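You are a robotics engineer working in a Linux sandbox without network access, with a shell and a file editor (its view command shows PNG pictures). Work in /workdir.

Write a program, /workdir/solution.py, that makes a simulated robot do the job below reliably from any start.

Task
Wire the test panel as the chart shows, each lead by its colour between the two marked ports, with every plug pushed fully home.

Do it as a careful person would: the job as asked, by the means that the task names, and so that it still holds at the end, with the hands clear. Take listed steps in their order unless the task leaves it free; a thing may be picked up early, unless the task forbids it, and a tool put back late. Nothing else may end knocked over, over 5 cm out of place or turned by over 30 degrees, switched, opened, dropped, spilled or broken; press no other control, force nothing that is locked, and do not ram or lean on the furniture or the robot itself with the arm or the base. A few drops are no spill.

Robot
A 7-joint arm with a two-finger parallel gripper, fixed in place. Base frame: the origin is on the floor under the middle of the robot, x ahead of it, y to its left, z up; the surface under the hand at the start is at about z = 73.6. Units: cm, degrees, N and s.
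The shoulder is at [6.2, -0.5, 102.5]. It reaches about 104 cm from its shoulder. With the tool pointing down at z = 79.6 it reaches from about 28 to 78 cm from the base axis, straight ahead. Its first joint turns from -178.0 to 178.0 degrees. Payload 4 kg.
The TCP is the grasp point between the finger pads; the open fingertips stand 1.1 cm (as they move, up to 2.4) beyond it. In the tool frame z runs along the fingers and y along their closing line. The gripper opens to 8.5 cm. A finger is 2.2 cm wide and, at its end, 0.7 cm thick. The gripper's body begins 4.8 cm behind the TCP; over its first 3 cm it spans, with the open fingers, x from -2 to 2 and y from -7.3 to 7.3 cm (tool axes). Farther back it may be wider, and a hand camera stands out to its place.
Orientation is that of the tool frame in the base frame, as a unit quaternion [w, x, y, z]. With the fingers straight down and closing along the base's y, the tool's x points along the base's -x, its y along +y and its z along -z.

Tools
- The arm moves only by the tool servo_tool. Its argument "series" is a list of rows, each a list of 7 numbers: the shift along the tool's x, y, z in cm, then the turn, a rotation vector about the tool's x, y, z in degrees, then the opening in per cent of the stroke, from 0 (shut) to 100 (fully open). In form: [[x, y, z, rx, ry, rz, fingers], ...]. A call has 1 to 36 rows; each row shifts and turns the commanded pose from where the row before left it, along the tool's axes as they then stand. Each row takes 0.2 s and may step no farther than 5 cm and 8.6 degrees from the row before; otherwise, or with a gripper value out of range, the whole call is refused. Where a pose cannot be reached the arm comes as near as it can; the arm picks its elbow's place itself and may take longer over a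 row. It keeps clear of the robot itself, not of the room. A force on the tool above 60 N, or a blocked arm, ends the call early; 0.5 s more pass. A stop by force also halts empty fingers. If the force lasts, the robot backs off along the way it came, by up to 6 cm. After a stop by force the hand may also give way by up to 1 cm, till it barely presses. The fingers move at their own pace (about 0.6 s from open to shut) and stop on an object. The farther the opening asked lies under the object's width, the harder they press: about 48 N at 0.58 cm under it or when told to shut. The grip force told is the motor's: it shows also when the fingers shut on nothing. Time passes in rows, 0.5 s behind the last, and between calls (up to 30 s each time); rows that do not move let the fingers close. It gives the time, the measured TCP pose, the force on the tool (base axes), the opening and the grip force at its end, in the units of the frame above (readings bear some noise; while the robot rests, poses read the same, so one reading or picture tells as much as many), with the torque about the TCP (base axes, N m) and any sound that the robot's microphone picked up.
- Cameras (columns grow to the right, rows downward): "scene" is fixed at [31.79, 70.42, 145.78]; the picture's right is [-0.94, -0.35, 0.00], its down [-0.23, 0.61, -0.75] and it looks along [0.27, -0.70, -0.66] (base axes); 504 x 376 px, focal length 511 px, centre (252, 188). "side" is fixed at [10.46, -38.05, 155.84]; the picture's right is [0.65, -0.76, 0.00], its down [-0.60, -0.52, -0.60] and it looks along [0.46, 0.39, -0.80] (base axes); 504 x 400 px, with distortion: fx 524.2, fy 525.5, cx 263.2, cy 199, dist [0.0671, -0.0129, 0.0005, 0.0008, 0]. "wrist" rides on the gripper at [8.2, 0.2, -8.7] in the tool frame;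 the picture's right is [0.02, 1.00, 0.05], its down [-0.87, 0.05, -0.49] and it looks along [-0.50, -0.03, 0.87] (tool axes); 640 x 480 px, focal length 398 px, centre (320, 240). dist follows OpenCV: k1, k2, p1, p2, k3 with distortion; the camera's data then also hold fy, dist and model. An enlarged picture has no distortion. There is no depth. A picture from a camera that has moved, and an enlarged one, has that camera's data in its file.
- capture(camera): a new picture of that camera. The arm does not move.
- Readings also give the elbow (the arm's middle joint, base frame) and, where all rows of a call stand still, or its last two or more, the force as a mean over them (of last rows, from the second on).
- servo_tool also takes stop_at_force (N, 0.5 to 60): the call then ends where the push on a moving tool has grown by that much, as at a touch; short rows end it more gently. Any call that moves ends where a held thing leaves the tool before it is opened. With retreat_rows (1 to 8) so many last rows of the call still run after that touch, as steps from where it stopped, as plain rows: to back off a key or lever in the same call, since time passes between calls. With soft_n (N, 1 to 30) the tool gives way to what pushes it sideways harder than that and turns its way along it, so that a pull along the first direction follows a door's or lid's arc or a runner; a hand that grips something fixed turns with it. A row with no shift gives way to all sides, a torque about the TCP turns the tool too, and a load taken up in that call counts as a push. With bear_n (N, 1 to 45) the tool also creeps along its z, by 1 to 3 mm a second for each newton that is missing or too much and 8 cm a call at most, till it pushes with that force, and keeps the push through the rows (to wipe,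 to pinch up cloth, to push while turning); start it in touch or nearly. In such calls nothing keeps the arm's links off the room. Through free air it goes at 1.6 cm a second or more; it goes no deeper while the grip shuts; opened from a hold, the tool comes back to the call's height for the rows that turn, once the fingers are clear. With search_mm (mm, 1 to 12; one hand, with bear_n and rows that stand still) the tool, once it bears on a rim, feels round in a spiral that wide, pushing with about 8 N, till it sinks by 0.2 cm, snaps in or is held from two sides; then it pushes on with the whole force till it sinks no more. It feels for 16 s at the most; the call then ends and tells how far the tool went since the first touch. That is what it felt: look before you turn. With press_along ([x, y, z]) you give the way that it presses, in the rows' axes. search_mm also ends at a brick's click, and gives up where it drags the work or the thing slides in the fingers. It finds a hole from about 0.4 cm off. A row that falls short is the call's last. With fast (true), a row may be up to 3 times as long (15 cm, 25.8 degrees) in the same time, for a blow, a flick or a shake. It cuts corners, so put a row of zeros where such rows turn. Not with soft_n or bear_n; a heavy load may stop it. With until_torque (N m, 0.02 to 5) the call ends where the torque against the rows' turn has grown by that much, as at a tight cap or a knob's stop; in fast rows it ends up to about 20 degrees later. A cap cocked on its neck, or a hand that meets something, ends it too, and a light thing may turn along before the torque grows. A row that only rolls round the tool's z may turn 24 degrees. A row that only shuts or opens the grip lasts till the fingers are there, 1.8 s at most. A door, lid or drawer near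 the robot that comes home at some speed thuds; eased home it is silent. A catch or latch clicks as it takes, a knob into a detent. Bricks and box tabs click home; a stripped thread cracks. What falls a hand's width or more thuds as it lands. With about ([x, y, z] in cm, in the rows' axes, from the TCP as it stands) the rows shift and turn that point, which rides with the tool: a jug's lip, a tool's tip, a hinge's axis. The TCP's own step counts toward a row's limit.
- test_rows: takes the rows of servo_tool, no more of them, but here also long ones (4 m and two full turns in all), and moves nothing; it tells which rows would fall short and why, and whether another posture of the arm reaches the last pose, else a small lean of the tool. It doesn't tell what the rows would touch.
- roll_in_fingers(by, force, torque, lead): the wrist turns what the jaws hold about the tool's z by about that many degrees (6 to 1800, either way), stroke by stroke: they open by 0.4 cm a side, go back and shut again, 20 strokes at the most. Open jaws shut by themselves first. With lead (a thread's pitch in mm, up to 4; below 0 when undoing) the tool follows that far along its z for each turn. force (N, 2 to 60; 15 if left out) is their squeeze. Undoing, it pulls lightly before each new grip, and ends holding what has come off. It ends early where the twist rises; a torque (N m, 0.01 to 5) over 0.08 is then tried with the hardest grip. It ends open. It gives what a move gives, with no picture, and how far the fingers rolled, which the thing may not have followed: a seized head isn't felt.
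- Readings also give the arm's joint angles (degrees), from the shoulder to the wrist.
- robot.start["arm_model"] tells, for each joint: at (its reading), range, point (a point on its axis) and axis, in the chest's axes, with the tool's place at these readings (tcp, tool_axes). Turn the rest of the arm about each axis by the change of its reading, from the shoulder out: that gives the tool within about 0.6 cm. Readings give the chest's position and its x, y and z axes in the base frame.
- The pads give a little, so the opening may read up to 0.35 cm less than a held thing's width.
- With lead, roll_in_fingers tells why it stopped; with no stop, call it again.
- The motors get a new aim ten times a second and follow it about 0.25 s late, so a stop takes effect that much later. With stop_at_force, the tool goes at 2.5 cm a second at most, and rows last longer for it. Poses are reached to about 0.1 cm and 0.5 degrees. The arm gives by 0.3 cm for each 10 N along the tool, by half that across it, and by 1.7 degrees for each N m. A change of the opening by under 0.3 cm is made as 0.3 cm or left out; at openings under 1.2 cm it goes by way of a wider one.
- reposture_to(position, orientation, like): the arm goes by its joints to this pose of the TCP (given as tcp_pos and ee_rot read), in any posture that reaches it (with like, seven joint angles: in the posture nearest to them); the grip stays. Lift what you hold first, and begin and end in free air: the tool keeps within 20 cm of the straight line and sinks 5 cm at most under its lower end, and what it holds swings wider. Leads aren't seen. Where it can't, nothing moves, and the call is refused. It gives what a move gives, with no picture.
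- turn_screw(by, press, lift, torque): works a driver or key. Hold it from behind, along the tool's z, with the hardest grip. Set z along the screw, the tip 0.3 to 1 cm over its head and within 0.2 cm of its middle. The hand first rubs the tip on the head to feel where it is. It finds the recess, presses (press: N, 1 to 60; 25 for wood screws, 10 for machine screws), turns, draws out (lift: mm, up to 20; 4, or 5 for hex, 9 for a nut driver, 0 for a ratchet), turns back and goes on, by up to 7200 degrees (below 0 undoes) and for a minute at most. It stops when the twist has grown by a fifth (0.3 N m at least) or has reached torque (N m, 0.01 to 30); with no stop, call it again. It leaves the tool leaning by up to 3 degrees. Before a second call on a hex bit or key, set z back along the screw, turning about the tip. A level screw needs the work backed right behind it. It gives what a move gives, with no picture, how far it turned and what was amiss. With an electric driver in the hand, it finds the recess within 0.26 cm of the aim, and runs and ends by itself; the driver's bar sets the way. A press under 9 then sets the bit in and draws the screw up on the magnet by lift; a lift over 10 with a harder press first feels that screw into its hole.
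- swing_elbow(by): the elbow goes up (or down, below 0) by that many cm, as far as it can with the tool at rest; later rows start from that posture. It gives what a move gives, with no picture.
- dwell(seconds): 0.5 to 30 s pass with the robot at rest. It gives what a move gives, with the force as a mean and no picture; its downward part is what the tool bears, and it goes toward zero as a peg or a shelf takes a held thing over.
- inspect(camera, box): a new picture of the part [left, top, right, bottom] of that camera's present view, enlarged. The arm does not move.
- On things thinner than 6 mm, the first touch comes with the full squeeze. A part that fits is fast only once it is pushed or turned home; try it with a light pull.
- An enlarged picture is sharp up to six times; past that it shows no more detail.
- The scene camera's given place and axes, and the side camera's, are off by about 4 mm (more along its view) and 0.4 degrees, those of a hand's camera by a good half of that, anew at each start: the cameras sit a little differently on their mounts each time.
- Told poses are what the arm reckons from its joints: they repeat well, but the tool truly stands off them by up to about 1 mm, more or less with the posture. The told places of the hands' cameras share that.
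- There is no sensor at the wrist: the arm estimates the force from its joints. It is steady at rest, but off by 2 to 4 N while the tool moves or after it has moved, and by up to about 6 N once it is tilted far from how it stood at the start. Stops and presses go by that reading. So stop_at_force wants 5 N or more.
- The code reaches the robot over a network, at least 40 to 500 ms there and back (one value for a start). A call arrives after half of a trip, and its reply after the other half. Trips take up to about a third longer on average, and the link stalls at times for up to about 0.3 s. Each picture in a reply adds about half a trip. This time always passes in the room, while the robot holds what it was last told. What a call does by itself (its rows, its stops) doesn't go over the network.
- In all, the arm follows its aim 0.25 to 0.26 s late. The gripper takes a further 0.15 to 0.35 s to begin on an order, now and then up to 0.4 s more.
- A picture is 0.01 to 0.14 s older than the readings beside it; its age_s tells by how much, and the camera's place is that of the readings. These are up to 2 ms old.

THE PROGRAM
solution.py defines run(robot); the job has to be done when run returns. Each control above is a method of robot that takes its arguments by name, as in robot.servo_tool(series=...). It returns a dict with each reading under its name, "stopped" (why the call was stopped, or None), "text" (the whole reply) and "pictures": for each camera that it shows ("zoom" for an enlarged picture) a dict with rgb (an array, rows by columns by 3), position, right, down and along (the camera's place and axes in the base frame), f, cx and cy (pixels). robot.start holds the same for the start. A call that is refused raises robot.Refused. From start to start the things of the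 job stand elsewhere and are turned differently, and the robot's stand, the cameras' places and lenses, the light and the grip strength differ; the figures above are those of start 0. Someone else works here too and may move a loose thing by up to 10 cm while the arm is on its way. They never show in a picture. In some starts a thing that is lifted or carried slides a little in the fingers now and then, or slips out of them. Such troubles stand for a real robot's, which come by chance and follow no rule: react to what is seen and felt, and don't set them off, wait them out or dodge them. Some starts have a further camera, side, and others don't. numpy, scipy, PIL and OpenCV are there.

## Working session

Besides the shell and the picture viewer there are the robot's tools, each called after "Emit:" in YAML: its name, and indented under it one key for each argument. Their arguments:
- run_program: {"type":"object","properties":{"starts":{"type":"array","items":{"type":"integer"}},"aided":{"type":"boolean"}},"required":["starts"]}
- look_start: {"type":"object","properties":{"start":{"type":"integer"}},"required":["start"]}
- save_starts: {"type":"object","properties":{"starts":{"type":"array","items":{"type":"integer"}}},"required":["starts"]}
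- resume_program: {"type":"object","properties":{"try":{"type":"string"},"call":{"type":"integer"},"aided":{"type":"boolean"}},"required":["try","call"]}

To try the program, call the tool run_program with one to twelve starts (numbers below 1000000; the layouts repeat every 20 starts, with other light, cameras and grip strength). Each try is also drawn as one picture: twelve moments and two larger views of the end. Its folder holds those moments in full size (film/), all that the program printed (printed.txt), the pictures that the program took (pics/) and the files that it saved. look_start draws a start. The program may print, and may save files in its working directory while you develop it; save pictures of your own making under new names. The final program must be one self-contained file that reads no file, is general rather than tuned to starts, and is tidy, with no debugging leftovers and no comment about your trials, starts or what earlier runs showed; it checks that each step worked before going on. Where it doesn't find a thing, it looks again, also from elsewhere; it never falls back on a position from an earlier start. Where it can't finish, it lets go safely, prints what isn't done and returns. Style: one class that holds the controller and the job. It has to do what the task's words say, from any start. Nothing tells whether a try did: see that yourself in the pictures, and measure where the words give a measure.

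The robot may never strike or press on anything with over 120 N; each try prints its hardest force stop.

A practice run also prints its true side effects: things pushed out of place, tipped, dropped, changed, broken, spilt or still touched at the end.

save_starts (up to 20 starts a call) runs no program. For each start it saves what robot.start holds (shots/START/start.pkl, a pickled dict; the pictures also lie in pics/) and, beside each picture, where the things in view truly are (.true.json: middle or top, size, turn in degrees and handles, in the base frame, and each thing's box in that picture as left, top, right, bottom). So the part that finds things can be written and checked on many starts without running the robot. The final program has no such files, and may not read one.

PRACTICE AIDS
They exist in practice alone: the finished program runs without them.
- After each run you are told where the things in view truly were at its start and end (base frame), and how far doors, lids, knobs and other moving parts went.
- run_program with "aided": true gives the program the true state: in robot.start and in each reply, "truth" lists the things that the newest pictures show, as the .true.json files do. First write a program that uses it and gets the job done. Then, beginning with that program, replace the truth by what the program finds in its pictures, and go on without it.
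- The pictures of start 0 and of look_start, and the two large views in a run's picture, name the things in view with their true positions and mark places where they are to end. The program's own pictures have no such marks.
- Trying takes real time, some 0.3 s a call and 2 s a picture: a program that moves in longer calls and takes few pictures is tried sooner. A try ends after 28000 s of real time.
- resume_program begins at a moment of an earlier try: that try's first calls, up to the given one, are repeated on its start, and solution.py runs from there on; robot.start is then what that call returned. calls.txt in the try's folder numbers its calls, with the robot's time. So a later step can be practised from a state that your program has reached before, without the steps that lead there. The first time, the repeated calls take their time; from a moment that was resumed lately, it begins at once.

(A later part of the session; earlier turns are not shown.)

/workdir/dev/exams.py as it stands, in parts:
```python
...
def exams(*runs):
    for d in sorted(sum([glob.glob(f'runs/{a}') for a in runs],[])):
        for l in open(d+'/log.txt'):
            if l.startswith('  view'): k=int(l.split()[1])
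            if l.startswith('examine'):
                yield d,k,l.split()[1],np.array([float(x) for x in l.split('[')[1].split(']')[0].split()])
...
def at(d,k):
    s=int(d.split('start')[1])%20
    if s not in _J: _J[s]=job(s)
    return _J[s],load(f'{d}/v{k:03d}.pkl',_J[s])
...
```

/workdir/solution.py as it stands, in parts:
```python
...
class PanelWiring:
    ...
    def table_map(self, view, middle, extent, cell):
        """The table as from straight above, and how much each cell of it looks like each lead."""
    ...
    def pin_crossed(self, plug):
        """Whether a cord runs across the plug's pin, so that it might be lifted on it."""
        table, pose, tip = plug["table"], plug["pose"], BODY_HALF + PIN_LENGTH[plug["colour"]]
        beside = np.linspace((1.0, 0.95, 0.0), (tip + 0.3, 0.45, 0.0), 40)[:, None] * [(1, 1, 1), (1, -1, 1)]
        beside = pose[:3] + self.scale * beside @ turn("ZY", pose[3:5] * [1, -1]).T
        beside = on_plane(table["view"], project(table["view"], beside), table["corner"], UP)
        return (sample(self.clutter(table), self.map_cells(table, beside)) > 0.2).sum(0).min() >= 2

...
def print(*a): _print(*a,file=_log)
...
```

```bash
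cd /workdir && cat dev/e_plugs.py && cat dev/exams.py dev/dbg.py
```

```text
    # ------------------------------------------------------------------ seeing the leads

    @staticmethod
    def clear_of_fingers(view):
        """A mask that is 0 where the gripper hides the picture."""
        mask = np.ones(view["rgb"].shape[:2], np.float32)
        inner, tip = view["gap"] / 2 - 0.1, finger_reach(view["gap"]) + 0.15
        pad = [(1.2, inner, tip), (1.2, inner + 1.2, tip), (1.2, inner, tip - 4.5), (1.4, inner + 2.0, tip - 4.5)]
        link = [(1.9, inner, tip - 4.5), (1.9, inner + 3.2, tip - 4.0), (2.2, 7.5, -6.0), (2.2, inner, -6.0)]
        for section, side in itertools.product((pad, link), (-1, 1)):
            corners = np.array([(end * x, side * y, z) for x, y, z in section for end in (-1, 1)])
            pixels = project(view, view["tcp"] + corners @ view["tool"].T)
            cv2.fillConvexPoly(mask, cv2.convexHull(np.clip(pixels, -2e4, 2e4).astype(np.int32)), 0.0)
        return mask

    def table_map(self, view, middle, extent, cell):
        """The table as from straight above, and how much each cell of it looks like each lead."""
        xs, ys = (np.arange(-half, half, cell) for half in extent)
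        axes = turn("z", self.heading)[:, :2]
        corner = np.r_[middle[:2], self.origin[2] + BODY_RADIUS * self.scale] + axes @ [xs[0], ys[0]]
        cells = corner + np.dstack(np.meshgrid(xs - xs[0], ys - ys[0])) @ axes.T
        pixels, local = project(view, cells), self.to_panel(cells)
        seen = sample(self.clear_of_fingers(view), pixels) > 0.99
        seen &= (local[..., 0] < -0.7) | (np.abs(local[..., 1]) > 34.0)
        logs = np.log(sample(view["rgb"].astype(np.float32), pixels) + 8.0)
        logs = (logs - (np.median(logs[seen], axis=0) if seen.any() else 0.0)) * seen[..., None]
        logs = cv2.GaussianBlur(logs, (0, 0), 0.6)
        light = logs.mean(-1)
        ground = cv2.medianBlur(np.clip(light * 80 + 160, 0, 255).astype(np.uint8), 2 * int(2.8 / cell) + 1)
        light = light - (ground.astype(np.float32) - 160) / 80
        red = ramp(logs[..., 0] - logs[..., 1], 0.2, 0.55)
        blue = ramp(logs[..., 2] - logs[..., 0], 0.2, 0.55)
        grey = 1.0 - np.maximum(red, blue)
        table = {"corner": corner, "axes": axes, "cell": cell, "view": view, "seen": seen.astype(np.float32),
                 "red": red, "blue": blue,
                 "white": ramp(light, 0.12, 0.32) * grey, "black": ramp(-light, 0.22, 0.52) * grey}
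        self.mark_tethers(table)
        return table

    def seated_plug(self, table, index):
        """The plug in that port, where it appears on the map."""
        view, body = table["view"], self.from_panel([-BODY_HALF, PORT_Y[index], PORT_Z])
        pose = np.r_[on_plane(view, project(view, body), table["corner"], UP), self.heading, 0.0]
        return {"pose": pose, "colour": self.wiring[index], "table": table, "seated": True}

    def mark_tethers(self, table):
        """Marks the stretch of each half-plugged lead that is too near its port to be pulled on."""
        table["tether"] = np.zeros_like(table["seen"])
        for index in self.plugged:
            if self.open_ports(self.wiring[index]):
                plug = self.seated_plug(table, index)
                cord = self.trace_cord(table, plug, 16.0)[:, :3]
                if len(cord) and np.linalg.norm(cord[0] - plug["pose"][:3]) < 6.0:
                    cv2.polylines(table["tether"], [np.int32(np.round(self.map_cells(table, cord)))], False, 1.0,
                                  int(0.7 / table["cell"]))

    @staticmethod
    def map_cells(table, points):
        return (points - table["corner"]) @ table["axes"] / table["cell"]

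    def outline(self, pose, eye):
        """Points on a plug's outline as seen from the eye, and the outline's outward directions there.

        A pose is the middle of the body, then the heading and the rise of the pin, in degrees.
        """
        axis = plug_axis(pose)
        towards = unit(eye - pose[:3])
        side = unit(np.cross(axis, towards))
        facing = np.cross(side, axis) * np.sign(-towards @ axis)
        profile = [(t, BODY_RADIUS) for t in np.linspace(-1.05, 1.15, 8)]
        profile += [(t, 0.41 + 0.135 * (t + BODY_HALF)) for t in (-1.65, -1.83, -2.0, -2.18)]
        profile += [(t, 0.2) for t in (-2.6, -2.9)]
        points = [t * axis + sign * radius * side for t, radius in profile for sign in (-1, 1)]
        runs = [sign * axis for _ in profile for sign in (-1, 1)]
        for end, shares in ((1, (-0.8, -0.65, -0.5, 0.5, 0.65, 0.8)), (-1, (-0.82, 0.82))):
            for share in shares:
                depth = np.sqrt(1 - share ** 2)
                points.append(end * BODY_HALF * axis + BODY_RADIUS * (share * side + end * depth * facing))
                runs.append(share * facing - end * depth * side)
        return pose[:3] + self.scale * np.array(points), np.array(runs)

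    def outline_edges(self, pose, view, colour, slack):
        """For each point of the outline: the nearby edge in the picture, its normal, and its contrast."""
        points, runs = self.outline(pose, view["eye"])
        pixels = project(view, points)
        normals = unit(project(view, points + 0.01 * runs) - pixels)[:, ::-1] * [-1, 1]
        per_cm = view["f"] / np.linalg.norm(pose[:3] - view["eye"])
        step = max(0.5, per_cm / 70)
        count = int(max(slack * per_cm, 1.5) / step)
        offsets = np.arange(-count - 3, count + 4) * step
        strip = sample(view["rgb"], pixels[:, None] + offsets[:, None] * normals[:, None]).astype(float)
        level = ndimage.gaussian_filter1d(strip @ CONTRAST[colour], 1.0, axis=1)
        drop = (level[:, :-4] - level[:, 4:]) / (strip.mean((1, 2))[:, None] + 15.0)
        offsets = offsets[2:-2]
        best = 1 + (drop * (1 - 0.5 * (offsets / offsets[-1]) ** 2))[:, 1:-1].argmax(1)
        before, at, after = (drop[np.arange(len(best)), best + k] for k in (-1, 0, 1))
        fine = np.clip(0.5 * (before - after) / np.minimum(before - 2 * at + after, -1e-6), -1, 1)
        return pixels + (offsets[best] + step * fine)[:, None] * normals, normals, ramp(at, 0.04, 0.2), per_cm

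    def fit_plug(self, pose, views, colour, spread, slacks=(0.4, 0.25, 0.12)):
        """Fits a plug to its edges, within the spread of the given pose. Gives the share of the outline found."""
        first, values = np.r_[pose, 0.0], np.r_[pose, 0.0]
        spread = np.r_[spread, 0.03]
        for slack in slacks:
            edges = [self.outline_edges(values, view, colour, slack) for view in views]
            weights = np.concatenate([edge[2] for edge in edges])

            def misses(trial):
                return np.concatenate([
                    (((project(view, self.outline(trial, view["eye"])[0]) - pixels) * normals).sum(1) / per_cm
                     + trial[5]) / (0.01 + 0.3 / per_cm)
                    for view, (pixels, normals, _, per_cm) in zip(views, edges)])

            errors, shift = misses(values), np.zeros(6)
            slopes = np.column_stack([(misses(values + 1e-3 * row) - errors) / 1e-3 for row in np.eye(6)])
            for softness in (4.0, 2.0, 1.0, 1.0):
                trust = weights / (1 + ((errors + slopes @ shift) / softness) ** 2)
                shift = np.linalg.solve(slopes.T * trust @ slopes + np.diag(spread ** -2.0),
                                        (first - values) / spread ** 2 - slopes.T * trust @ errors)
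            values = values + shift
        return values[:5], float(np.mean(weights * ramp(np.abs(misses(values)), 3.0, 1.5)))

    def find_plugs(self, table, colour, floor=0.55):
        """The plugs of that colour that lie on the map, the surest first."""
        cell = 0.17
        solid = table[colour]
        if colour == "black":  # its gloss leaves a light stripe along the body
            solid = cv2.morphologyEx(solid, cv2.MORPH_CLOSE, disc(0.3 / table["cell"]))
        look = cv2.resize(solid, None, fx=table["cell"] / cell, fy=table["cell"] / cell, interpolation=cv2.INTER_AREA)
        ys, xs = np.mgrid[-22:23, -22:23] * cell / self.scale
        angles, scores = np.arange(0, 360, 10), []
        for angle in np.radians(angles):
            t, r = xs * np.cos(angle) + ys * np.sin(angle), np.abs(ys * np.cos(angle) - xs * np.sin(angle))
            parts = ((0.8, (np.abs(t) < 1.25) & (r < 0.6)), (0.2, (np.abs(t + 2.2) < 0.9) & (r < 0.22)),
                     (-0.4, (np.abs(t) < 1.3) & (np.abs(r - 1.0) < 0.25)),
                     (-0.2, (np.abs(t - 1.75) < 0.35) & (np.abs(r - 0.5) < 0.25)),
                     (-0.2, (np.abs(t + 1.9) < 0.45) & (np.abs(r - 0.7) < 0.22)))
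            kernel = sum(weight * part / part.sum() for weight, part in parts)
            scores.append(cv2.filter2D(look, -1, kernel.astype(np.float32)))
        scores = np.array(scores)
        found = []
        for row, column in peaks(scores.max(0), 0.42, 7)[:7]:
            place = table["corner"] + table["axes"] @ ((np.array([column, row]) + 0.5) * cell - table["cell"] / 2)
            for flip in (0, 180):
                guess = np.r_[place, self.heading + angles[scores[:, row, column].argmax()] + flip, 0.0]
                pose, support = self.fit_plug(guess, [table["view"]], colour, [1.0, 1.0, 0.03, 20.0, 1.0])
                body = pose[:3] + np.mgrid[-1:1:7j, -0.45:0.45:5j, 0:0:1j].reshape(3, -1).T @ turn("z", pose[3]).T
                filled = sample(solid, self.map_cells(table, body)).mean()
                ends = pose[:3] + np.linspace([1.6, -1.6], [3.4, -3.4], 10)[..., None] * plug_axis(pose)
                at_pin, at_cord = sample(solid, self.map_cells(table, ends)).mean(0)
                support *= ramp(filled, 0.3, 0.7) * (1.0 - 0.5 * ramp(at_pin - at_cord, -0.25, 0.25))
                found.append({"pose": pose, "colour": colour, "support": support})
        return self.distinct([plug for plug in found if plug["support"] > floor])

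    def trace_cord(self, table, plug, length):
        """Follows the cord away from a plug, under other cords too: points and their headings towards the plug."""
        own = table[plug["colour"]]
        middle = cv2.GaussianBlur(own, (0, 0), 0.15 / table["cell"])
        covered = np.max([table[colour] for colour in COLOURS], axis=0)
        merit = np.max([np.minimum(middle, 0.6 + 0.15 * middle), 0.5 * covered, 0.72 * (1 - table["seen"])], axis=0)
        weight = 1.0 - (0.0 if plug.get("seated") else 0.25) * table["tether"]
        for snag in self.snags[plug["colour"]]:  # what would not follow a pull is likely to come from the port
            cell = [round(at) for at in self.map_cells(table, snag)]
            cv2.circle(weight, cell, int(1.2 / table["cell"]), 2.0 if plug.get("seated") else 0.0, -1)
        merit *= weight
        step, bends = 0.5, np.array([-32.0, -22.0, -14.0, -8.0, -3.0, 0.0, 3.0, 8.0, 14.0, 22.0, 32.0])
        tail = plug["pose"][:3] + plug_axis(plug["pose"]) * TAIL * self.scale
        paths, scores = np.r_[tail, plug["pose"][3]][None, None], np.zeros(1)
        for _ in range(int(length / step)):
            headings = paths[:, -1, 3:] + bends
            ahead = np.dstack([np.cos(np.radians(headings)), np.sin(np.radians(headings)), 0 * headings])
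            points = paths[:, -1:, :3] - step * ahead
            gains = sample(merit, self.map_cells(table, points), 0.72) - (bends / 50.0) ** 2
            totals = (scores[:, None] + gains).ravel()
            ends, order = np.dstack([points, headings]).reshape(-1, 4), np.argsort(-totals)
            unlike = np.unique(np.round(ends[order] / [0.15, 0.15, 1.0, 10.0]), axis=0, return_index=True)[1]
            best = order[np.sort(unlike)[:200]]
            paths, scores = np.concatenate([paths[best // len(bends)], ends[best, None]], axis=1), totals[best]
        cells = self.map_cells(table, paths[0, :, :3])
        lost = np.cumsum(sample(covered, cells) < 0.3) > 2
        return paths[0][~lost & (sample(own, cells) > 0.5)]

    def cord_behind(self, plug):
        return plug["cord"] if "cord" in plug else self.trace_cord(plug["table"], plug, 18.0)

    def clutter(self, table, plug=None, cord=()):
        """What lies on the map besides that plug and that piece of its cord, weighted by how high it may be."""
        black = cv2.morphologyEx(table["black"], cv2.MORPH_OPEN, disc(0.13 / table["cell"]))
        things = ramp(np.max([table["red"], table["blue"], table["white"], black], axis=0), 0.5, 0.9)
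        if plug:
            tip = BODY_HALF + PIN_LENGTH[plug["colour"]]
            profile = ((tip + 0.2, 0.5), (1.5, 0.5), (1.5, 0.85), (-1.5, 0.85), (-1.5, 0.65), (TAIL - 0.4, 0.45))
            rim = [(t, side * radius, 0.0) for side in (1, -1) for t, radius in profile[::side]]
            rim = plug["pose"][:3] + self.scale * np.array(rim) @ turn("ZY", plug["pose"][3:5] * [1, -1]).T
            rim = on_plane(table["view"], project(table["view"], rim), table["corner"], UP)
            cv2.fillPoly(things, [np.int32(np.round(self.map_cells(table, rim)))], 0.0)
        if len(cord):
            cv2.polylines(things, [np.int32(np.round(self.map_cells(table, cord[:, :3])))], False, 0.0,
                          int(0.85 / table["cell"]))
        thick = cv2.morphologyEx(things, cv2.MORPH_CLOSE, disc(0.2 / table["cell"]))
        thick = cv2.morphologyEx(thick, cv2.MORPH_OPEN, disc(0.4 / table["cell"]))
        raised = sum(table[colour] for colour in {self.wiring[index] for index in self.plugged}) > 0.5
        return np.max([1.5 * thick, np.where(raised, 1.0, 0.45) * things, 0.15 * (1.0 - table["seen"])], axis=0)

    def covered(self, plug):
        """Whether a cord lies on the plug, which breaks the even shading along its body or its tail."""
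        view, pose = plug["table"]["view"], plug["pose"]
        for first, last, radius, limit in ((-1.0, 1.0, 0.35, 0.42), (TAIL, -1.0, 0.12, 0.63)):
            core = np.mgrid[first:last:0.05, -radius:radius:7j, 0:0:1j][..., 0].transpose(1, 2, 0)
            core = pose[:3] + self.scale * core @ turn("ZY", pose[3:5] * [1, -1]).T
            logs = np.log(sample(view["rgb"], project(view, core)) + 15.0)
            if np.ptp(ndimage.uniform_filter1d(logs, 4, axis=0), axis=0).max(-1).mean() > limit:
                return True
        return False

    def pin_crossed(self, plug):
        """Whether a cord runs across the plug's pin, so that it might be lifted on it."""
        table, pose, tip = plug["table"], plug["pose"], BODY_HALF + PIN_LENGTH[plug["colour"]]
        beside = np.linspace((1.0, 0.95, 0.0), (tip + 0.3, 0.45, 0.0), 40)[:, None] * [(1, 1, 1), (1, -1, 1)]
        beside = pose[:3] + self.scale * beside @ turn("ZY", pose[3:5] * [1, -1]).T
        beside = on_plane(table["view"], project(table["view"], beside), table["corner"], UP)
        return (sample(self.clutter(table), self.map_cells(table, beside)) > 0.2).sum(0).min() >= 2

    def scan_table(self, colours):
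        """Looks over the table, from one place after another, until the loose plugs of these colours are seen."""
        spots = [(x, y, pitch) for y in (-10.0, 8.0, -26.0, 22.0) for x, pitch in ((-17.0, -13.0), (-7.0, -5.0))]
        spots += [(-34.0, y, -13.0) for y in (-12.0, 14.0, -36.0)] + [(-14.0, y, -13.0) for y in (-42.0, 38.0)]
        missing = {colour: len(self.open_ports(colour)) for colour in colours}
        plugs, tables = [], []
        for x, y, pitch in spots:
            view = self.look_at(self.from_panel([x, y, 0.0]), (self.heading, 0.0, pitch), 38.0)
            if not tables and len(self.sight_marks(view, 0.5)) < 2 and self.find_panel_again():
                view = self.look_at(self.from_panel([x, y, 0.0]), (self.heading, 0.0, pitch), 38.0)
            table = self.table_map(view, self.from_panel([x - 4.0, y, 0.0]), (24.0, 35.0), 0.1)
            tables.append(table)
            plugs += [dict(plug, table=table) for colour in colours for plug in self.find_plugs(table, colour)]
            plugs = self.distinct([plug for plug in plugs if not self.in_a_port(plug, plug["table"]["view"])])
            sure = [plug["colour"] for plug in plugs if plug["support"] > 0.75]
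            complete = all(sure.count(colour) >= missing[colour] for colour in colours)
            if sure and len(tables) >= (min(len(colours), 2) if complete else 5):
                break
        print('scan', [(p['colour'], self.to_panel(p['pose'][:3])[:2].round(1), round(p['pose'][3]), round(p['support'], 2)) for p in plugs])  # DBG
        return [plug for colour in colours
                for plug in [plug for plug in plugs if plug["colour"] == colour][:missing[colour]]], tables

    @staticmethod
    def distinct(plugs):
        kept = []
        for plug in sorted(plugs, key=lambda plug: -plug["support"]):
            if not any(other["colour"] == plug["colour"] and same_plug(other["pose"], plug["pose"]) for other in kept):
                kept.append(plug)
        return kept

    def in_a_port(self, plug, view):
        """Whether a plug taken to lie on the table is one that sits in a port."""
        x, y, _ = self.to_panel(on_plane(view, project(view, plug["pose"][:3]), self.port(0), UP))
        return any(np.hypot(x + BODY_HALF, y - PORT_Y[index]) < 1.5 for index in self.plugged)

    def examine(self, plug):
        """Measures a plug from close by, from the side and from above. None if it is not there."""
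        place, colour = plug["pose"][:3], plug["colour"]
        heading = self.wrist_heading(plug["pose"][3], place)
        above, attitude = self.viewpoint(place, (heading, 0.0, -12.0), 23.0)
        sideways = turn("z", heading)[:, 1] * 10.0
        aside = min(above + sideways, above - sideways, key=lambda spot: abs(self.reach(spot, attitude) - 48.0))
        self.travel(aside, attitude)
        views = [self.look()]
        self.move(above, attitude)
        views.append(self.look())
        table = self.table_map(views[1], place, (18.0, 18.0), 0.06)
        found = [other for other in self.find_plugs(table, colour, 0.35)
                 if np.linalg.norm(other["pose"][:3] - place) < 3.0 and not self.in_a_port(other, views[1])]
        for other in sorted(found, key=lambda other: np.linalg.norm(other["pose"][:3] - place) - 3 * other["support"]):
            sight = views[1]["eye"] - other["pose"][:3]
            fits = [self.fit_plug(other["pose"] + np.r_[sight * lift / sight[2], 0.0, 0.0], views, colour,
                                  [0.5, 0.5, 0.4, 8.0, 10.0], (0.35, 0.2, 0.1, 0.1)) for lift in (0.0, 0.6, 1.3, 2.2)]
            pose, support = max(fits, key=lambda fit: fit[1])
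            resting = self.origin[2] + self.scale * (BODY_RADIUS + 1.15 * abs(np.sin(np.radians(pose[4]))))
            if pose[2] < resting + 0.25:
                pose[:3] += sight * (resting - pose[2]) / sight[2]
            print('examine', colour, pose, support, 'height', pose[2] - self.origin[2] - BODY_RADIUS * self.scale, self.true_error(pose, colour))  # DBG
            if support > 0.55:
                return {"pose": pose, "colour": colour, "support": support, "table": table}
        return None
from off import *
def exams(*runs):
    for d in sorted(sum([glob.glob(f'runs/{a}') for a in runs],[])):
        for l in open(d+'/log.txt'):
            if l.startswith('  view'): k=int(l.split()[1])
            if l.startswith('examine'):
                yield d,k,l.split()[1],np.array([float(x) for x in l.split('[')[1].split(']')[0].split()])
_J={}
def at(d,k):
    s=int(d.split('start')[1])%20
    if s not in _J: _J[s]=job(s)
    return _J[s],load(f'{d}/v{k:03d}.pkl',_J[s])
def crop(j,v,pose,half=(4.5,2.2),c=0.04):
    t,r=np.mgrid[-half[0]:half[0]:c,-half[1]:half[1]:c]
    return sample(v['rgb'],project(v,pose[:3]+np.dstack([t,r,0*t])@turn("ZY",pose[3:5]*[1,-1]).T))


import pickle as _pk, time as _tm
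np.set_printoptions(precision=3, suppress=True, linewidth=200, legacy='1.25')
_log=open('log.txt','w',buffering=1); _print=print
def print(*a): _print(*a,file=_log)
class Dbg(PanelWiring):
    nv = 0
    truth = None
    def read(self, reply):
        PanelWiring.read(self, reply); self.reply = reply
        extra = [l for l in reply['text'].split('\n') if not l.startswith(('clock','tcp_pos','ee_rot','contact_f','torque','finger_gap','grip_f','joint','elbow','chest'))]
        print('  . t%.1f' % reply['clock'], self.tcp, self.attitude.round(1), 'F', self.force, 'gap', self.gap, reply['grip_force'], 'J', self.joints.round().astype(int), (self.stopped or '')[:60], [e[:150] for e in extra if not e.startswith(('mean force','stopped in'))] or '')
    def make_view(self, picture, on_hand=True):
        v = PanelWiring.make_view(self, picture, on_hand); v['n'] = self.nv
        w = dict(v); w['png'] = cv2.imencode('.png', w.pop('rgb'))[1]
        w['state'] = {k: x for k, x in self.__dict__.items() if k in ('origin','heading','scale','mount_error','attitude','opening','plugged','wiring','table','finger_tip')}
        w['truth'] = self.robot.truth
        _pk.dump(w, open('v%03d.pkl' % self.nv, 'wb')); print('  view', self.nv, 'call', self.robot.calls); self.nv += 1
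        return v
    def held_pose(self, held):
        axis = self.axes @ [-np.cos(np.radians(held[3])), 0.0, -np.sin(np.radians(held[3]))]
        return np.r_[self.tcp + self.axes @ held[:3], bearing(axis), np.degrees(np.arcsin(axis[2]))]
    def true_error(self, pose, colour):
        L=[x for x in (self.robot.truth or []) if x['name']==colour+' patch plug']
        if not L: return None
        c=pose[:3]+plug_axis(pose)*(PIN_LENGTH[colour]-1)/2*self.scale
        x=min(L,key=lambda x:np.linalg.norm(c-x['centre']))
        return 'TRUE', np.r_[(c-x['centre'])@turn('z',pose[3]),(pose[3]-x['yaw'])%180-90,pose[4],x['tilt']-90].round(2)
class Tap:
    def __init__(s, r): s.r = r; s.start = r.start; s.Refused = r.Refused; s.truth = r.start.get('truth'); s.calls = 0
    def __getattr__(s, k):
        f = getattr(s.r, k)
        def g(**kw):
            s.calls += 1
            o = f(**kw)
            if o.get('truth') and o.get('pictures'): s.truth = o['truth']
            return o
        return g
```

```bash
cd /workdir && cat dev/a_head.py dev/b_arm.py; grep -c PINX runs/038_*/log.txt runs/039_*/log.txt 2>/dev/null; ls runs/039_start309
```

```text
"""Wires the test panel: reads the chart, then plugs each lead into its two ports."""
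import collections
import itertools

import cv2
import numpy as np
from scipy import ndimage
from scipy.optimize import least_squares
from scipy.spatial.transform import Rotation

UP = np.array([0.0, 0.0, 1.0])
TABLE_Z = 73.8  # only for the first looks; the survey of the panel measures it

# The panel at scale 1, in cm. Its frame: x into the front face, y to the left, z up from the table.
PORT_Y = np.array([25.0, 16.0, 6.9, 2.3, -2.3, -6.9, -16.0, -25.0])
PORT_Z = 4.0
BOXES = {"teal": (-10.0, 10.0, 8.5), "green": (-20.0, -12.0, 7.0), "orange": (-29.0, -21.0, 7.0)}
LABEL_Z = 6.05
FACE_CELL = 0.04
BOX_HUES = {"teal": (-0.86, 0.51), "green": (-0.36, -0.93), "orange": (0.55, -0.83)}

# A plug at scale 1, along its axis from the middle of its body towards the pin.
BODY_RADIUS = 0.65
BODY_HALF = 1.3
TAIL = -2.3
PIN_LENGTH = {"white": 1.4, "red": 1.4, "black": 0.95, "blue": 1.4}
PIN_RADIUS = {"white": 0.17, "red": 0.17, "black": 0.27, "blue": 0.17}
COLOURS = tuple(PIN_LENGTH)
CONTRAST = {"white": (0.33, 0.34, 0.33), "black": (-0.33, -0.34, -0.33),
            "red": (0.7, -0.5, -0.2), "blue": (-0.6, -0.1, 0.7)}

# The arm, in cm.
HAND_LENGTH = 31.0
NEAR_REACH = 26.0
EASY_REACH = 69.0
FULL_REACH = 72.0
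WIDE_OPEN = 8.5
SAFE_HEIGHT = 13.5
REAR_HOLD = np.array([-0.9, 0.0, 1.75, -10.0])  # how the fingers hold a plug that sits in a port

TUG = 10.0  # N: a cord that pulls harder than this is caught
HOME_GAP = 0.04  # cm: a plug that seems to stand out farther gets another push
LOOSE_GAP = 0.18  # cm: a plug that stands out farther has come loose again
MAX_ROUNDS = 60
PATIENCE = 5  # setbacks with a half-plugged lead before it is started over
MAX_SETBACKS = 15
MAX_RESTARTS = 3


def unit(v):
    return v / np.linalg.norm(v, axis=-1, keepdims=True)


def wrap(degrees):
    return (degrees + 180.0) % 360.0 - 180.0


def bearing(v):
    return float(np.degrees(np.arctan2(v[1], v[0])))


def turn(axes, degrees):
    return Rotation.from_euler(axes, degrees, degrees=True).as_matrix()


def tool_axes(attitude):
    """Tool axes for (heading, roll, pitch). At zero the fingers point down, with the camera behind."""
    heading, roll, pitch = attitude
    return turn("ZXY", [heading, roll, -pitch]) @ np.diag([-1.0, 1.0, -1.0])


def finger_reach(gap):
    """How far the fingertips stand beyond the TCP at that opening."""
    return float(np.interp(gap, [0.0, 1.3, 2.8, 4.0, 6.0, 8.5], [2.43, 2.4, 2.31, 2.18, 1.83, 1.1]))


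def plug_axis(pose):
    heading, rise = np.radians(pose[3:5])
    return np.array([np.cos(heading) * np.cos(rise), np.sin(heading) * np.cos(rise), np.sin(rise)])


def same_plug(pose, other):
    along, across, _ = np.abs((other[:3] - pose[:3]) @ turn("z", pose[3]))
    return along < 2.2 and across < 1.0


def project(view, points):
    """Pixels (centres at whole numbers) of points in the base frame."""
    local = (np.asarray(points) - view["eye"]) @ view["axes"]
    return local[..., :2] / np.maximum(local[..., 2:], 1e-3) * view["f"] + view["centre"]


def rays(view, pixels):
    flat = (np.asarray(pixels, float) - view["centre"]) / view["f"]
    return unit(np.concatenate([flat, np.ones_like(flat[..., :1])], -1) @ view["axes"].T)


def on_plane(view, pixels, point, normal):
    ray = rays(view, pixels)
    return view["eye"] + ray * (((point - view["eye"]) @ normal) / (ray @ normal))[..., None]


def sample(image, pixels, outside=0.0):
    """The image's values at an array of pixels of any shape."""
    flat = np.asarray(pixels, np.float32).reshape(-1, 2)
    count = len(flat)
    flat = np.pad(flat, ((0, -count % 1024), (0, 0))).reshape(-1, 1024, 2)
    values = cv2.remap(image, flat, None, cv2.INTER_LINEAR, borderValue=(outside,) * 4)
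    return values.reshape((-1,) + image.shape[2:])[:count].reshape(np.shape(pixels)[:-1] + image.shape[2:])


def ramp(x, low, high):
    return np.clip((x - low) / (high - low), 0.0, 1.0)


def disc(radius):
    return cv2.getStructuringElement(cv2.MORPH_ELLIPSE, (2 * round(radius) + 1,) * 2)


def log_colour(rgb, blur):
    """Logarithms of the colours, relative to the picture's prevailing colour."""
    logs = np.log(cv2.GaussianBlur(rgb.astype(np.float32), (0, 0), blur) + 8.0)
    return logs - np.median(logs[::4, ::4].reshape(-1, 3), axis=0)


def peaks(score, floor, spacing):
    """Indices of the local maxima above the floor, best first."""
    found = np.argwhere((score >= ndimage.maximum_filter(score, spacing)) & (score > floor))
    return found[np.argsort(-score[tuple(found.T)])]


class PanelWiring:
    """The arm's controller and the wiring job."""

    def __init__(self, robot):
        self.robot = robot
        self.snapped = self.popped = False
        self.read(robot.start)
        self.opening = WIDE_OPEN
        self.mount_error = np.zeros(6)
        self.origin = np.array([0.0, 0.0, TABLE_Z])
        self.heading = bearing(self.tcp)
        self.scale = 1.02
        self.lens = self.make_view(robot.start["pictures"]["wrist"])
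        self.camera_place = (self.lens["eye"] - self.tcp) @ self.axes
        self.camera_axes = self.axes.T @ self.lens["axes"]
        self.shoulder = np.add(robot.start["chest position"], robot.start["arm_model"]["point"][0]) * [1, 1, 0]
        self.shoulder[2] = robot.start["chest position"][2]
        self.labels = {}
        self.wiring = []
        self.plugged = {}  # how far the plug stands out, for each port that has one
        self.latched = set()  # the ports whose plug was heard to snap in
        self.last_port_seen = None
        self.failed_grips = []
        self.snags = {colour: [] for colour in COLOURS}  # where a lead would not follow a pull
        self.hooked = set()  # the leads that caught on something on their way to a port
        self.shifts = collections.Counter()
        self.setbacks = collections.Counter()
        self.restarts = collections.Counter()

    # ------------------------------------------------------------------ the arm

    def read(self, reply):
        self.tcp = np.array(reply["tcp_pos"], float)
        self.axes = Rotation.from_quat(np.roll(reply["ee_rot"], -1)).as_matrix()
        self.force = np.array(reply["contact_force"], float)
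        self.gap = reply["finger_gap"]
        self.joints = np.array(reply["joint angles"], float)
        self.stopped = reply["stopped"]
        self.snapped |= "snap" in str(reply.get("heard"))
        self.popped |= "pop" in str(reply.get("heard"))
        angles = Rotation.from_matrix(self.axes @ np.diag([-1.0, 1.0, -1.0])).as_euler("ZXY", degrees=True)
        wound = bearing(self.tcp) + 1.1 * (self.joints[6] + 35.0)
        self.attitude = np.array([wound + wrap(angles[0] - wound), angles[1], -angles[2]])

    def servo(self, rows, **options):
        """Runs rows of shifts and turns; False if the robot stopped them."""
        rows = np.diff(np.cumsum(rows, axis=0).round(2), axis=0, prepend=0.0)  # the robot takes steps of 0.01
        series = [[*map(float, row), float(np.clip(self.opening / 0.085, 0, 100))] for row in rows]
        for first in range(0, len(series), 36):
            self.read(self.robot.servo_tool(series=series[first:first + 36], **options))
            if self.stopped:
                return False
        return True

    def rows_through(self, waypoints, step):
        rows, place, attitude = [], self.tcp, self.attitude
        for goal, goal_attitude in waypoints:
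            shift, change = goal - place, np.asarray(goal_attitude, float) - attitude
            count = int(max(np.linalg.norm(shift) / step, np.abs(change).sum() / 8.0)) + 1
            for index in range(count):
                before, after = (tool_axes(attitude + change * (index + k) / count) for k in (0, 1))
                spin = Rotation.from_matrix(before.T @ after).as_rotvec(degrees=True)
                rows.append([*(shift / count @ before), *spin])
            place, attitude = goal, attitude + change
        return rows

    def move(self, place, attitude=None, via=(), step=4.0, **options):
        goal = (np.asarray(place, float), self.attitude if attitude is None else attitude)
        return self.servo(self.rows_through([*via, goal], step), **options)

    def settle(self, place, attitude, within):
        """Takes out what a move has left over."""
        for _ in range(3):
            if np.abs(place - self.tcp).max() < within:
                break
            self.move(self.tcp + 0.8 * (place - self.tcp), attitude)

    def travel(self, place, attitude):
        """Moves the empty hand, first rising clear of the panel and the leads."""
        rise = self.origin[2] + SAFE_HEIGHT - self.tcp[2]
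        if rise > 1.5:
            self.move(self.tcp + UP * rise)
        if not self.well_postured():
            print('POSTURE')  # DBG
            self.take_posture()
        return self.move(place, attitude)

    def reach(self, place, attitude):
        """The distance from the shoulder to the wrist for that pose."""
        return np.linalg.norm(place - HAND_LENGTH * tool_axes(attitude)[:, 2] - self.shoulder)

    def drawn_in(self, place):
        """The place, moved towards the robot until the upright hand reaches it with some room to spare."""
        return place - unit((place - self.shoulder) * [1, 1, 0]) * max(self.reach(place, (0, 0, 0)) - 67.0, 0.0)

    def wrist_heading(self, heading, place):
        """The heading, unwound into the range that the wrist can turn through at that place."""
        middle = bearing(place - self.shoulder) + 30.0
        return middle + wrap(heading - middle)

    def set_fingers(self, opening):
        self.opening = opening
        return self.servo(np.zeros((3, 6)))

    def take_posture(self):
        """Draws the hand back, with the elbow to the right and the wrist so that it can turn a plug either way."""
        azimuth = bearing(self.tcp)
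        like = [azimuth - 30.0, 25.0, -45.0, 88.0, -160.0, -78.0, -25.0]
        for pitch, height in ((0, 30), (45, 40), (45, 40), (25, 36), (60, 48), (60, 48), (0, 38), (0, 30)):
            place = turn("z", azimuth) @ [48.0 + pitch / 4, 0.0, self.origin[2] + height]
            quaternion = np.roll(Rotation.from_matrix(tool_axes((azimuth, 0.0, pitch))).as_quat(), 1)
            try:
                self.read(self.robot.reposture_to(position=place.tolist(), orientation=quaternion.tolist(), like=like))
            except self.robot.Refused:
                print('REFUSED', pitch)  # DBG
                self.move(place, (self.attitude[0] + wrap(azimuth - self.attitude[0]), 0.0, pitch))
            if self.well_postured():
                return

    def well_postured(self):
        return -85.0 < self.joints[2] < -10.0 and self.joints[4] < 0.0 and self.joints[5] < 0.0

    # ------------------------------------------------------------------ the cameras

    def make_view(self, picture, on_hand=True):
        view = {"rgb": np.asarray(picture["rgb"]), "f": picture["f"],
                "centre": np.array([picture["cx"], picture["cy"]]) - 0.5,
                "eye": np.array(picture["position"], float),
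                "axes": np.column_stack([picture[key] for key in ("right", "down", "along")])}
        if on_hand:
            view.update(told=(view["eye"], view["axes"]), tcp=self.tcp, tool=self.axes, gap=self.gap)
            view = self.corrected(view, self.mount_error)
        return view

    @staticmethod
    def corrected(view, error):
        """The view with the hand camera shifted and turned on its bracket."""
        eye, axes = view["told"]
        twist = Rotation.from_rotvec(view["tool"] @ error[3:], degrees=True).as_matrix()
        return dict(view, eye=eye + view["tool"] @ error[:3], axes=twist @ axes)

    def look(self):
        return self.make_view(self.robot.capture(camera="wrist")["pictures"]["wrist"])

    def viewpoint(self, target, attitude, distance):
        """A pose from which the camera sees the target a little off the fingers, leaning where it has to."""
        aim = self.camera_place + distance * self.camera_axes @ unit(np.array([0.0, -0.1, 1.0]))
        outward = np.radians(bearing(target - self.shoulder) - attitude[0])
        for lean in sorted(range(-30, 50, 2), key=abs):
            leant = np.add(attitude, [0.0, lean * np.sin(outward), lean * np.cos(outward)])
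            place = target - tool_axes(leant) @ aim
            place[2] = max(place[2], self.origin[2] + SAFE_HEIGHT + 4.0 * abs(np.sin(np.radians(leant[1]))))
            if NEAR_REACH + 3.0 < self.reach(place, leant) < EASY_REACH:
                break
        return place, leant

    def look_at(self, target, attitude, distance):
        self.travel(*self.viewpoint(target, attitude, distance))
        return self.look()

    def enlarge(self, target, width):
        """An enlarged picture of what the hand camera sees round the target, that many cm wide."""
        view = dict(self.lens, eye=self.tcp + self.axes @ self.camera_place, axes=self.axes @ self.camera_axes)
        return self.zoom(project(view, target), width * view["f"] / np.linalg.norm(target - view["eye"]))

    def zoom(self, pixel, width):
        size = np.array(self.lens["rgb"].shape[1::-1])
        half = 0.5 * size * np.clip(width / size[0], 0.2, 1.0)
        middle = np.clip(pixel, half, size - half)
        box = [int(round(edge)) for edge in (*(middle - half), *(middle + half))]
        return self.make_view(self.robot.inspect(camera="wrist", box=box)["pictures"]["zoom"])
runs/038_start311/log.txt:2
runs/038_start312/log.txt:1
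runs/038_start323/log.txt:0
runs/038_start325/log.txt:0
runs/038_start329/log.txt:2
runs/038_start330/log.txt:0
runs/038_start331/log.txt:3
runs/038_start332/log.txt:1
runs/038_start335/log.txt:1
runs/038_start337/log.txt:1
runs/038_start339/log.txt:1
runs/038_start359/log.txt:1
runs/039_start309/log.txt:0
runs/039_start340/log.txt:0
runs/039_start341/log.txt:0
runs/039_start344/log.txt:0
runs/039_start347/log.txt:0
runs/039_start349/log.txt:0
runs/039_start355/log.txt:0
runs/039_start356/log.txt:0
runs/039_start357/log.txt:0
runs/039_start358/log.txt:0
runs/039_start369/log.txt:0
runs/039_start379/log.txt:0
calls.txt
film
film.png
log.txt
pics
printed.txt
solution.py
v000.pkl
v001.pkl
v002.pkl
v003.pkl
v004.pkl
v005.pkl
v006.pkl
v007.pkl
v008.pkl
v009.pkl
v010.pkl
v011.pkl
v012.pkl
v013.pkl
v014.pkl
v015.pkl
v016.pkl
v017.pkl
v018.pkl
v019.pkl
v020.pkl
v021.pkl
v022.pkl
v023.pkl
v024.pkl
v025.pkl
v026.pkl
v027.pkl
v028.pkl
v029.pkl
v030.pkl
v031.pkl
v032.pkl
v033.pkl
v034.pkl
v035.pkl
v036.pkl
v037.pkl
v038.pkl
v039.pkl
v040.pkl
v041.pkl
v042.pkl
v043.pkl
v044.pkl
v045.pkl
v046.pkl
v047.pkl
v048.pkl
v049.pkl
v050.pkl
v051.pkl
v052.pkl
v053.pkl
v054.pkl
v055.pkl
v056.pkl
v057.pkl
v058.pkl
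v059.pkl
v060.pkl
v061.pkl
v062.pkl
v063.pkl
v064.pkl
v065.pkl
v066.pkl
v067.pkl
v068.pkl
v069.pkl
v070.pkl
v071.pkl
```

```bash
cd /workdir && diff runs/038_start311/solution.py runs/039_start309/solution.py; cat > /tmp/px.py <<'E'
from exams import *
import collections
for run in ('038_*','039_*'):
    c=collections.Counter()
    for d,k,col,pose in exams(run):
        j,v=at(d,k)
        t=j.table_map(v,pose[:3],(18.,18.),0.06)
        r=j.pin_crossed({'table':t,'pose':pose,'colour':col})
        c[d]+=int(r)
        if r: print(d,k,col)
    print(run,c)
E
./py /tmp/px.py
```

```text
155a156
>         self.hooked = set()  # the leads that caught on something on their way to a port
892c893,894
<         pose, things, burden = plug["pose"], self.clutter(plug["table"], plug), 1.0 * self.covered(plug)
---
>         pose, things = plug["pose"], self.clutter(plug["table"], plug)
>         burden = 1.0 * (plug["colour"] in self.hooked or self.covered(plug))
956,957c958,959
<     def pull(self, place, attitude, step=1.5, force=TUG):
<         """Moves with a lead in the hand. If its cord catches, gives it slack and tries once more, gently."""
---
>     def pull(self, place, attitude, gently=True):
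>         """Moves with a lead in the hand. If its cord catches, gives it slack and tries once more, with less force."""
959c961
<         for pace, limit in ((step, force), (0.3, 5.0)):
---
>         for pace, limit in ((0.3, 7.0) if gently else (1.5, TUG), (0.3, 5.0)):
1008a1011
>             self.hooked.discard(plug["colour"])
1012c1015
<             if not all(self.pull(place, self.attitude, step=0.3, force=7.0) for place in way):
---
>             if not all(self.pull(place, self.attitude) for place in way):
1128c1131
<     def carry(self, index, held):
---
>     def carry(self, index, held, gently):
1139c1142,1148
<         return all(self.pull(*leg) and self.holding() for leg in legs) and np.linalg.norm(ready - self.tcp) < 1.0
---
>         for leg in legs:
>             if not self.pull(*leg, gently):
>                 self.hooked.add(self.wiring[index])
>                 return False
>             if not self.holding():
>                 return False
>         return np.linalg.norm(ready - self.tcp) < 1.0
1249c1258,1259
<         held = self.take_aim(index, held) if self.carry(index, held) else None
---
>         self.hooked.discard(plug["colour"])
>         held = self.take_aim(index, held) if self.carry(index, held, self.under_finished_loop(plug)) else None
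1307c1317
<             self.pull(self.drawn_in(self.tcp + 24.0 * back + 2.0 * UP), self.attitude * [1, 0, 0], step=0.3, force=7.0)
---
>             self.pull(self.drawn_in(self.tcp + 24.0 * back + 2.0 * UP), self.attitude * [1, 0, 0])
1340a1351,1353
>     def under_finished_loop(self, plug):
>         return any(self.under_loop(plug, colour) for colour in COLOURS if not self.open_ports(colour))
> 
1368c1381
<                     + 0.6 * any(self.under_loop(plug, done) for done in COLOURS if not self.open_ports(done)))
---
>                     + 0.6 * self.under_finished_loop(plug))
runs/038_start311 16 white
runs/038_start311 21 white
runs/038_start311 32 black
runs/038_start312 56 blue
runs/038_start329 21 white
runs/038_start329 32 blue
runs/038_start329 56 black
runs/038_start331 16 white
runs/038_start331 21 white
runs/038_start331 32 black
runs/038_start331 38 blue
runs/038_start332 53 blue
runs/038_start335 60 blue
runs/038_start337 25 black
runs/038_start339 27 white
runs/038_start339 31 white
runs/038_start339 34 white
runs/038_start359 33 red
038_* Counter({'runs/038_start331': 4, 'runs/038_start311': 3, 'runs/038_start329': 3, 'runs/038_start339': 3, 'runs/038_start312': 1, 'runs/038_start332': 1, 'runs/038_start335': 1, 'runs/038_start337': 1, 'runs/038_start359': 1, 'runs/038_start323': 0, 'runs/038_start325': 0, 'runs/038_start330': 0})
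runs/039_start379 71 black
039_* Counter({'runs/039_start379': 1, 'runs/039_start309': 0, 'runs/039_start340': 0, 'runs/039_start341': 0, 'runs/039_start344': 0, 'runs/039_start347': 0, 'runs/039_start349': 0, 'runs/039_start355': 0, 'runs/039_start356': 0, 'runs/039_start357': 0, 'runs/039_start358': 0, 'runs/039_start369': 0})
```

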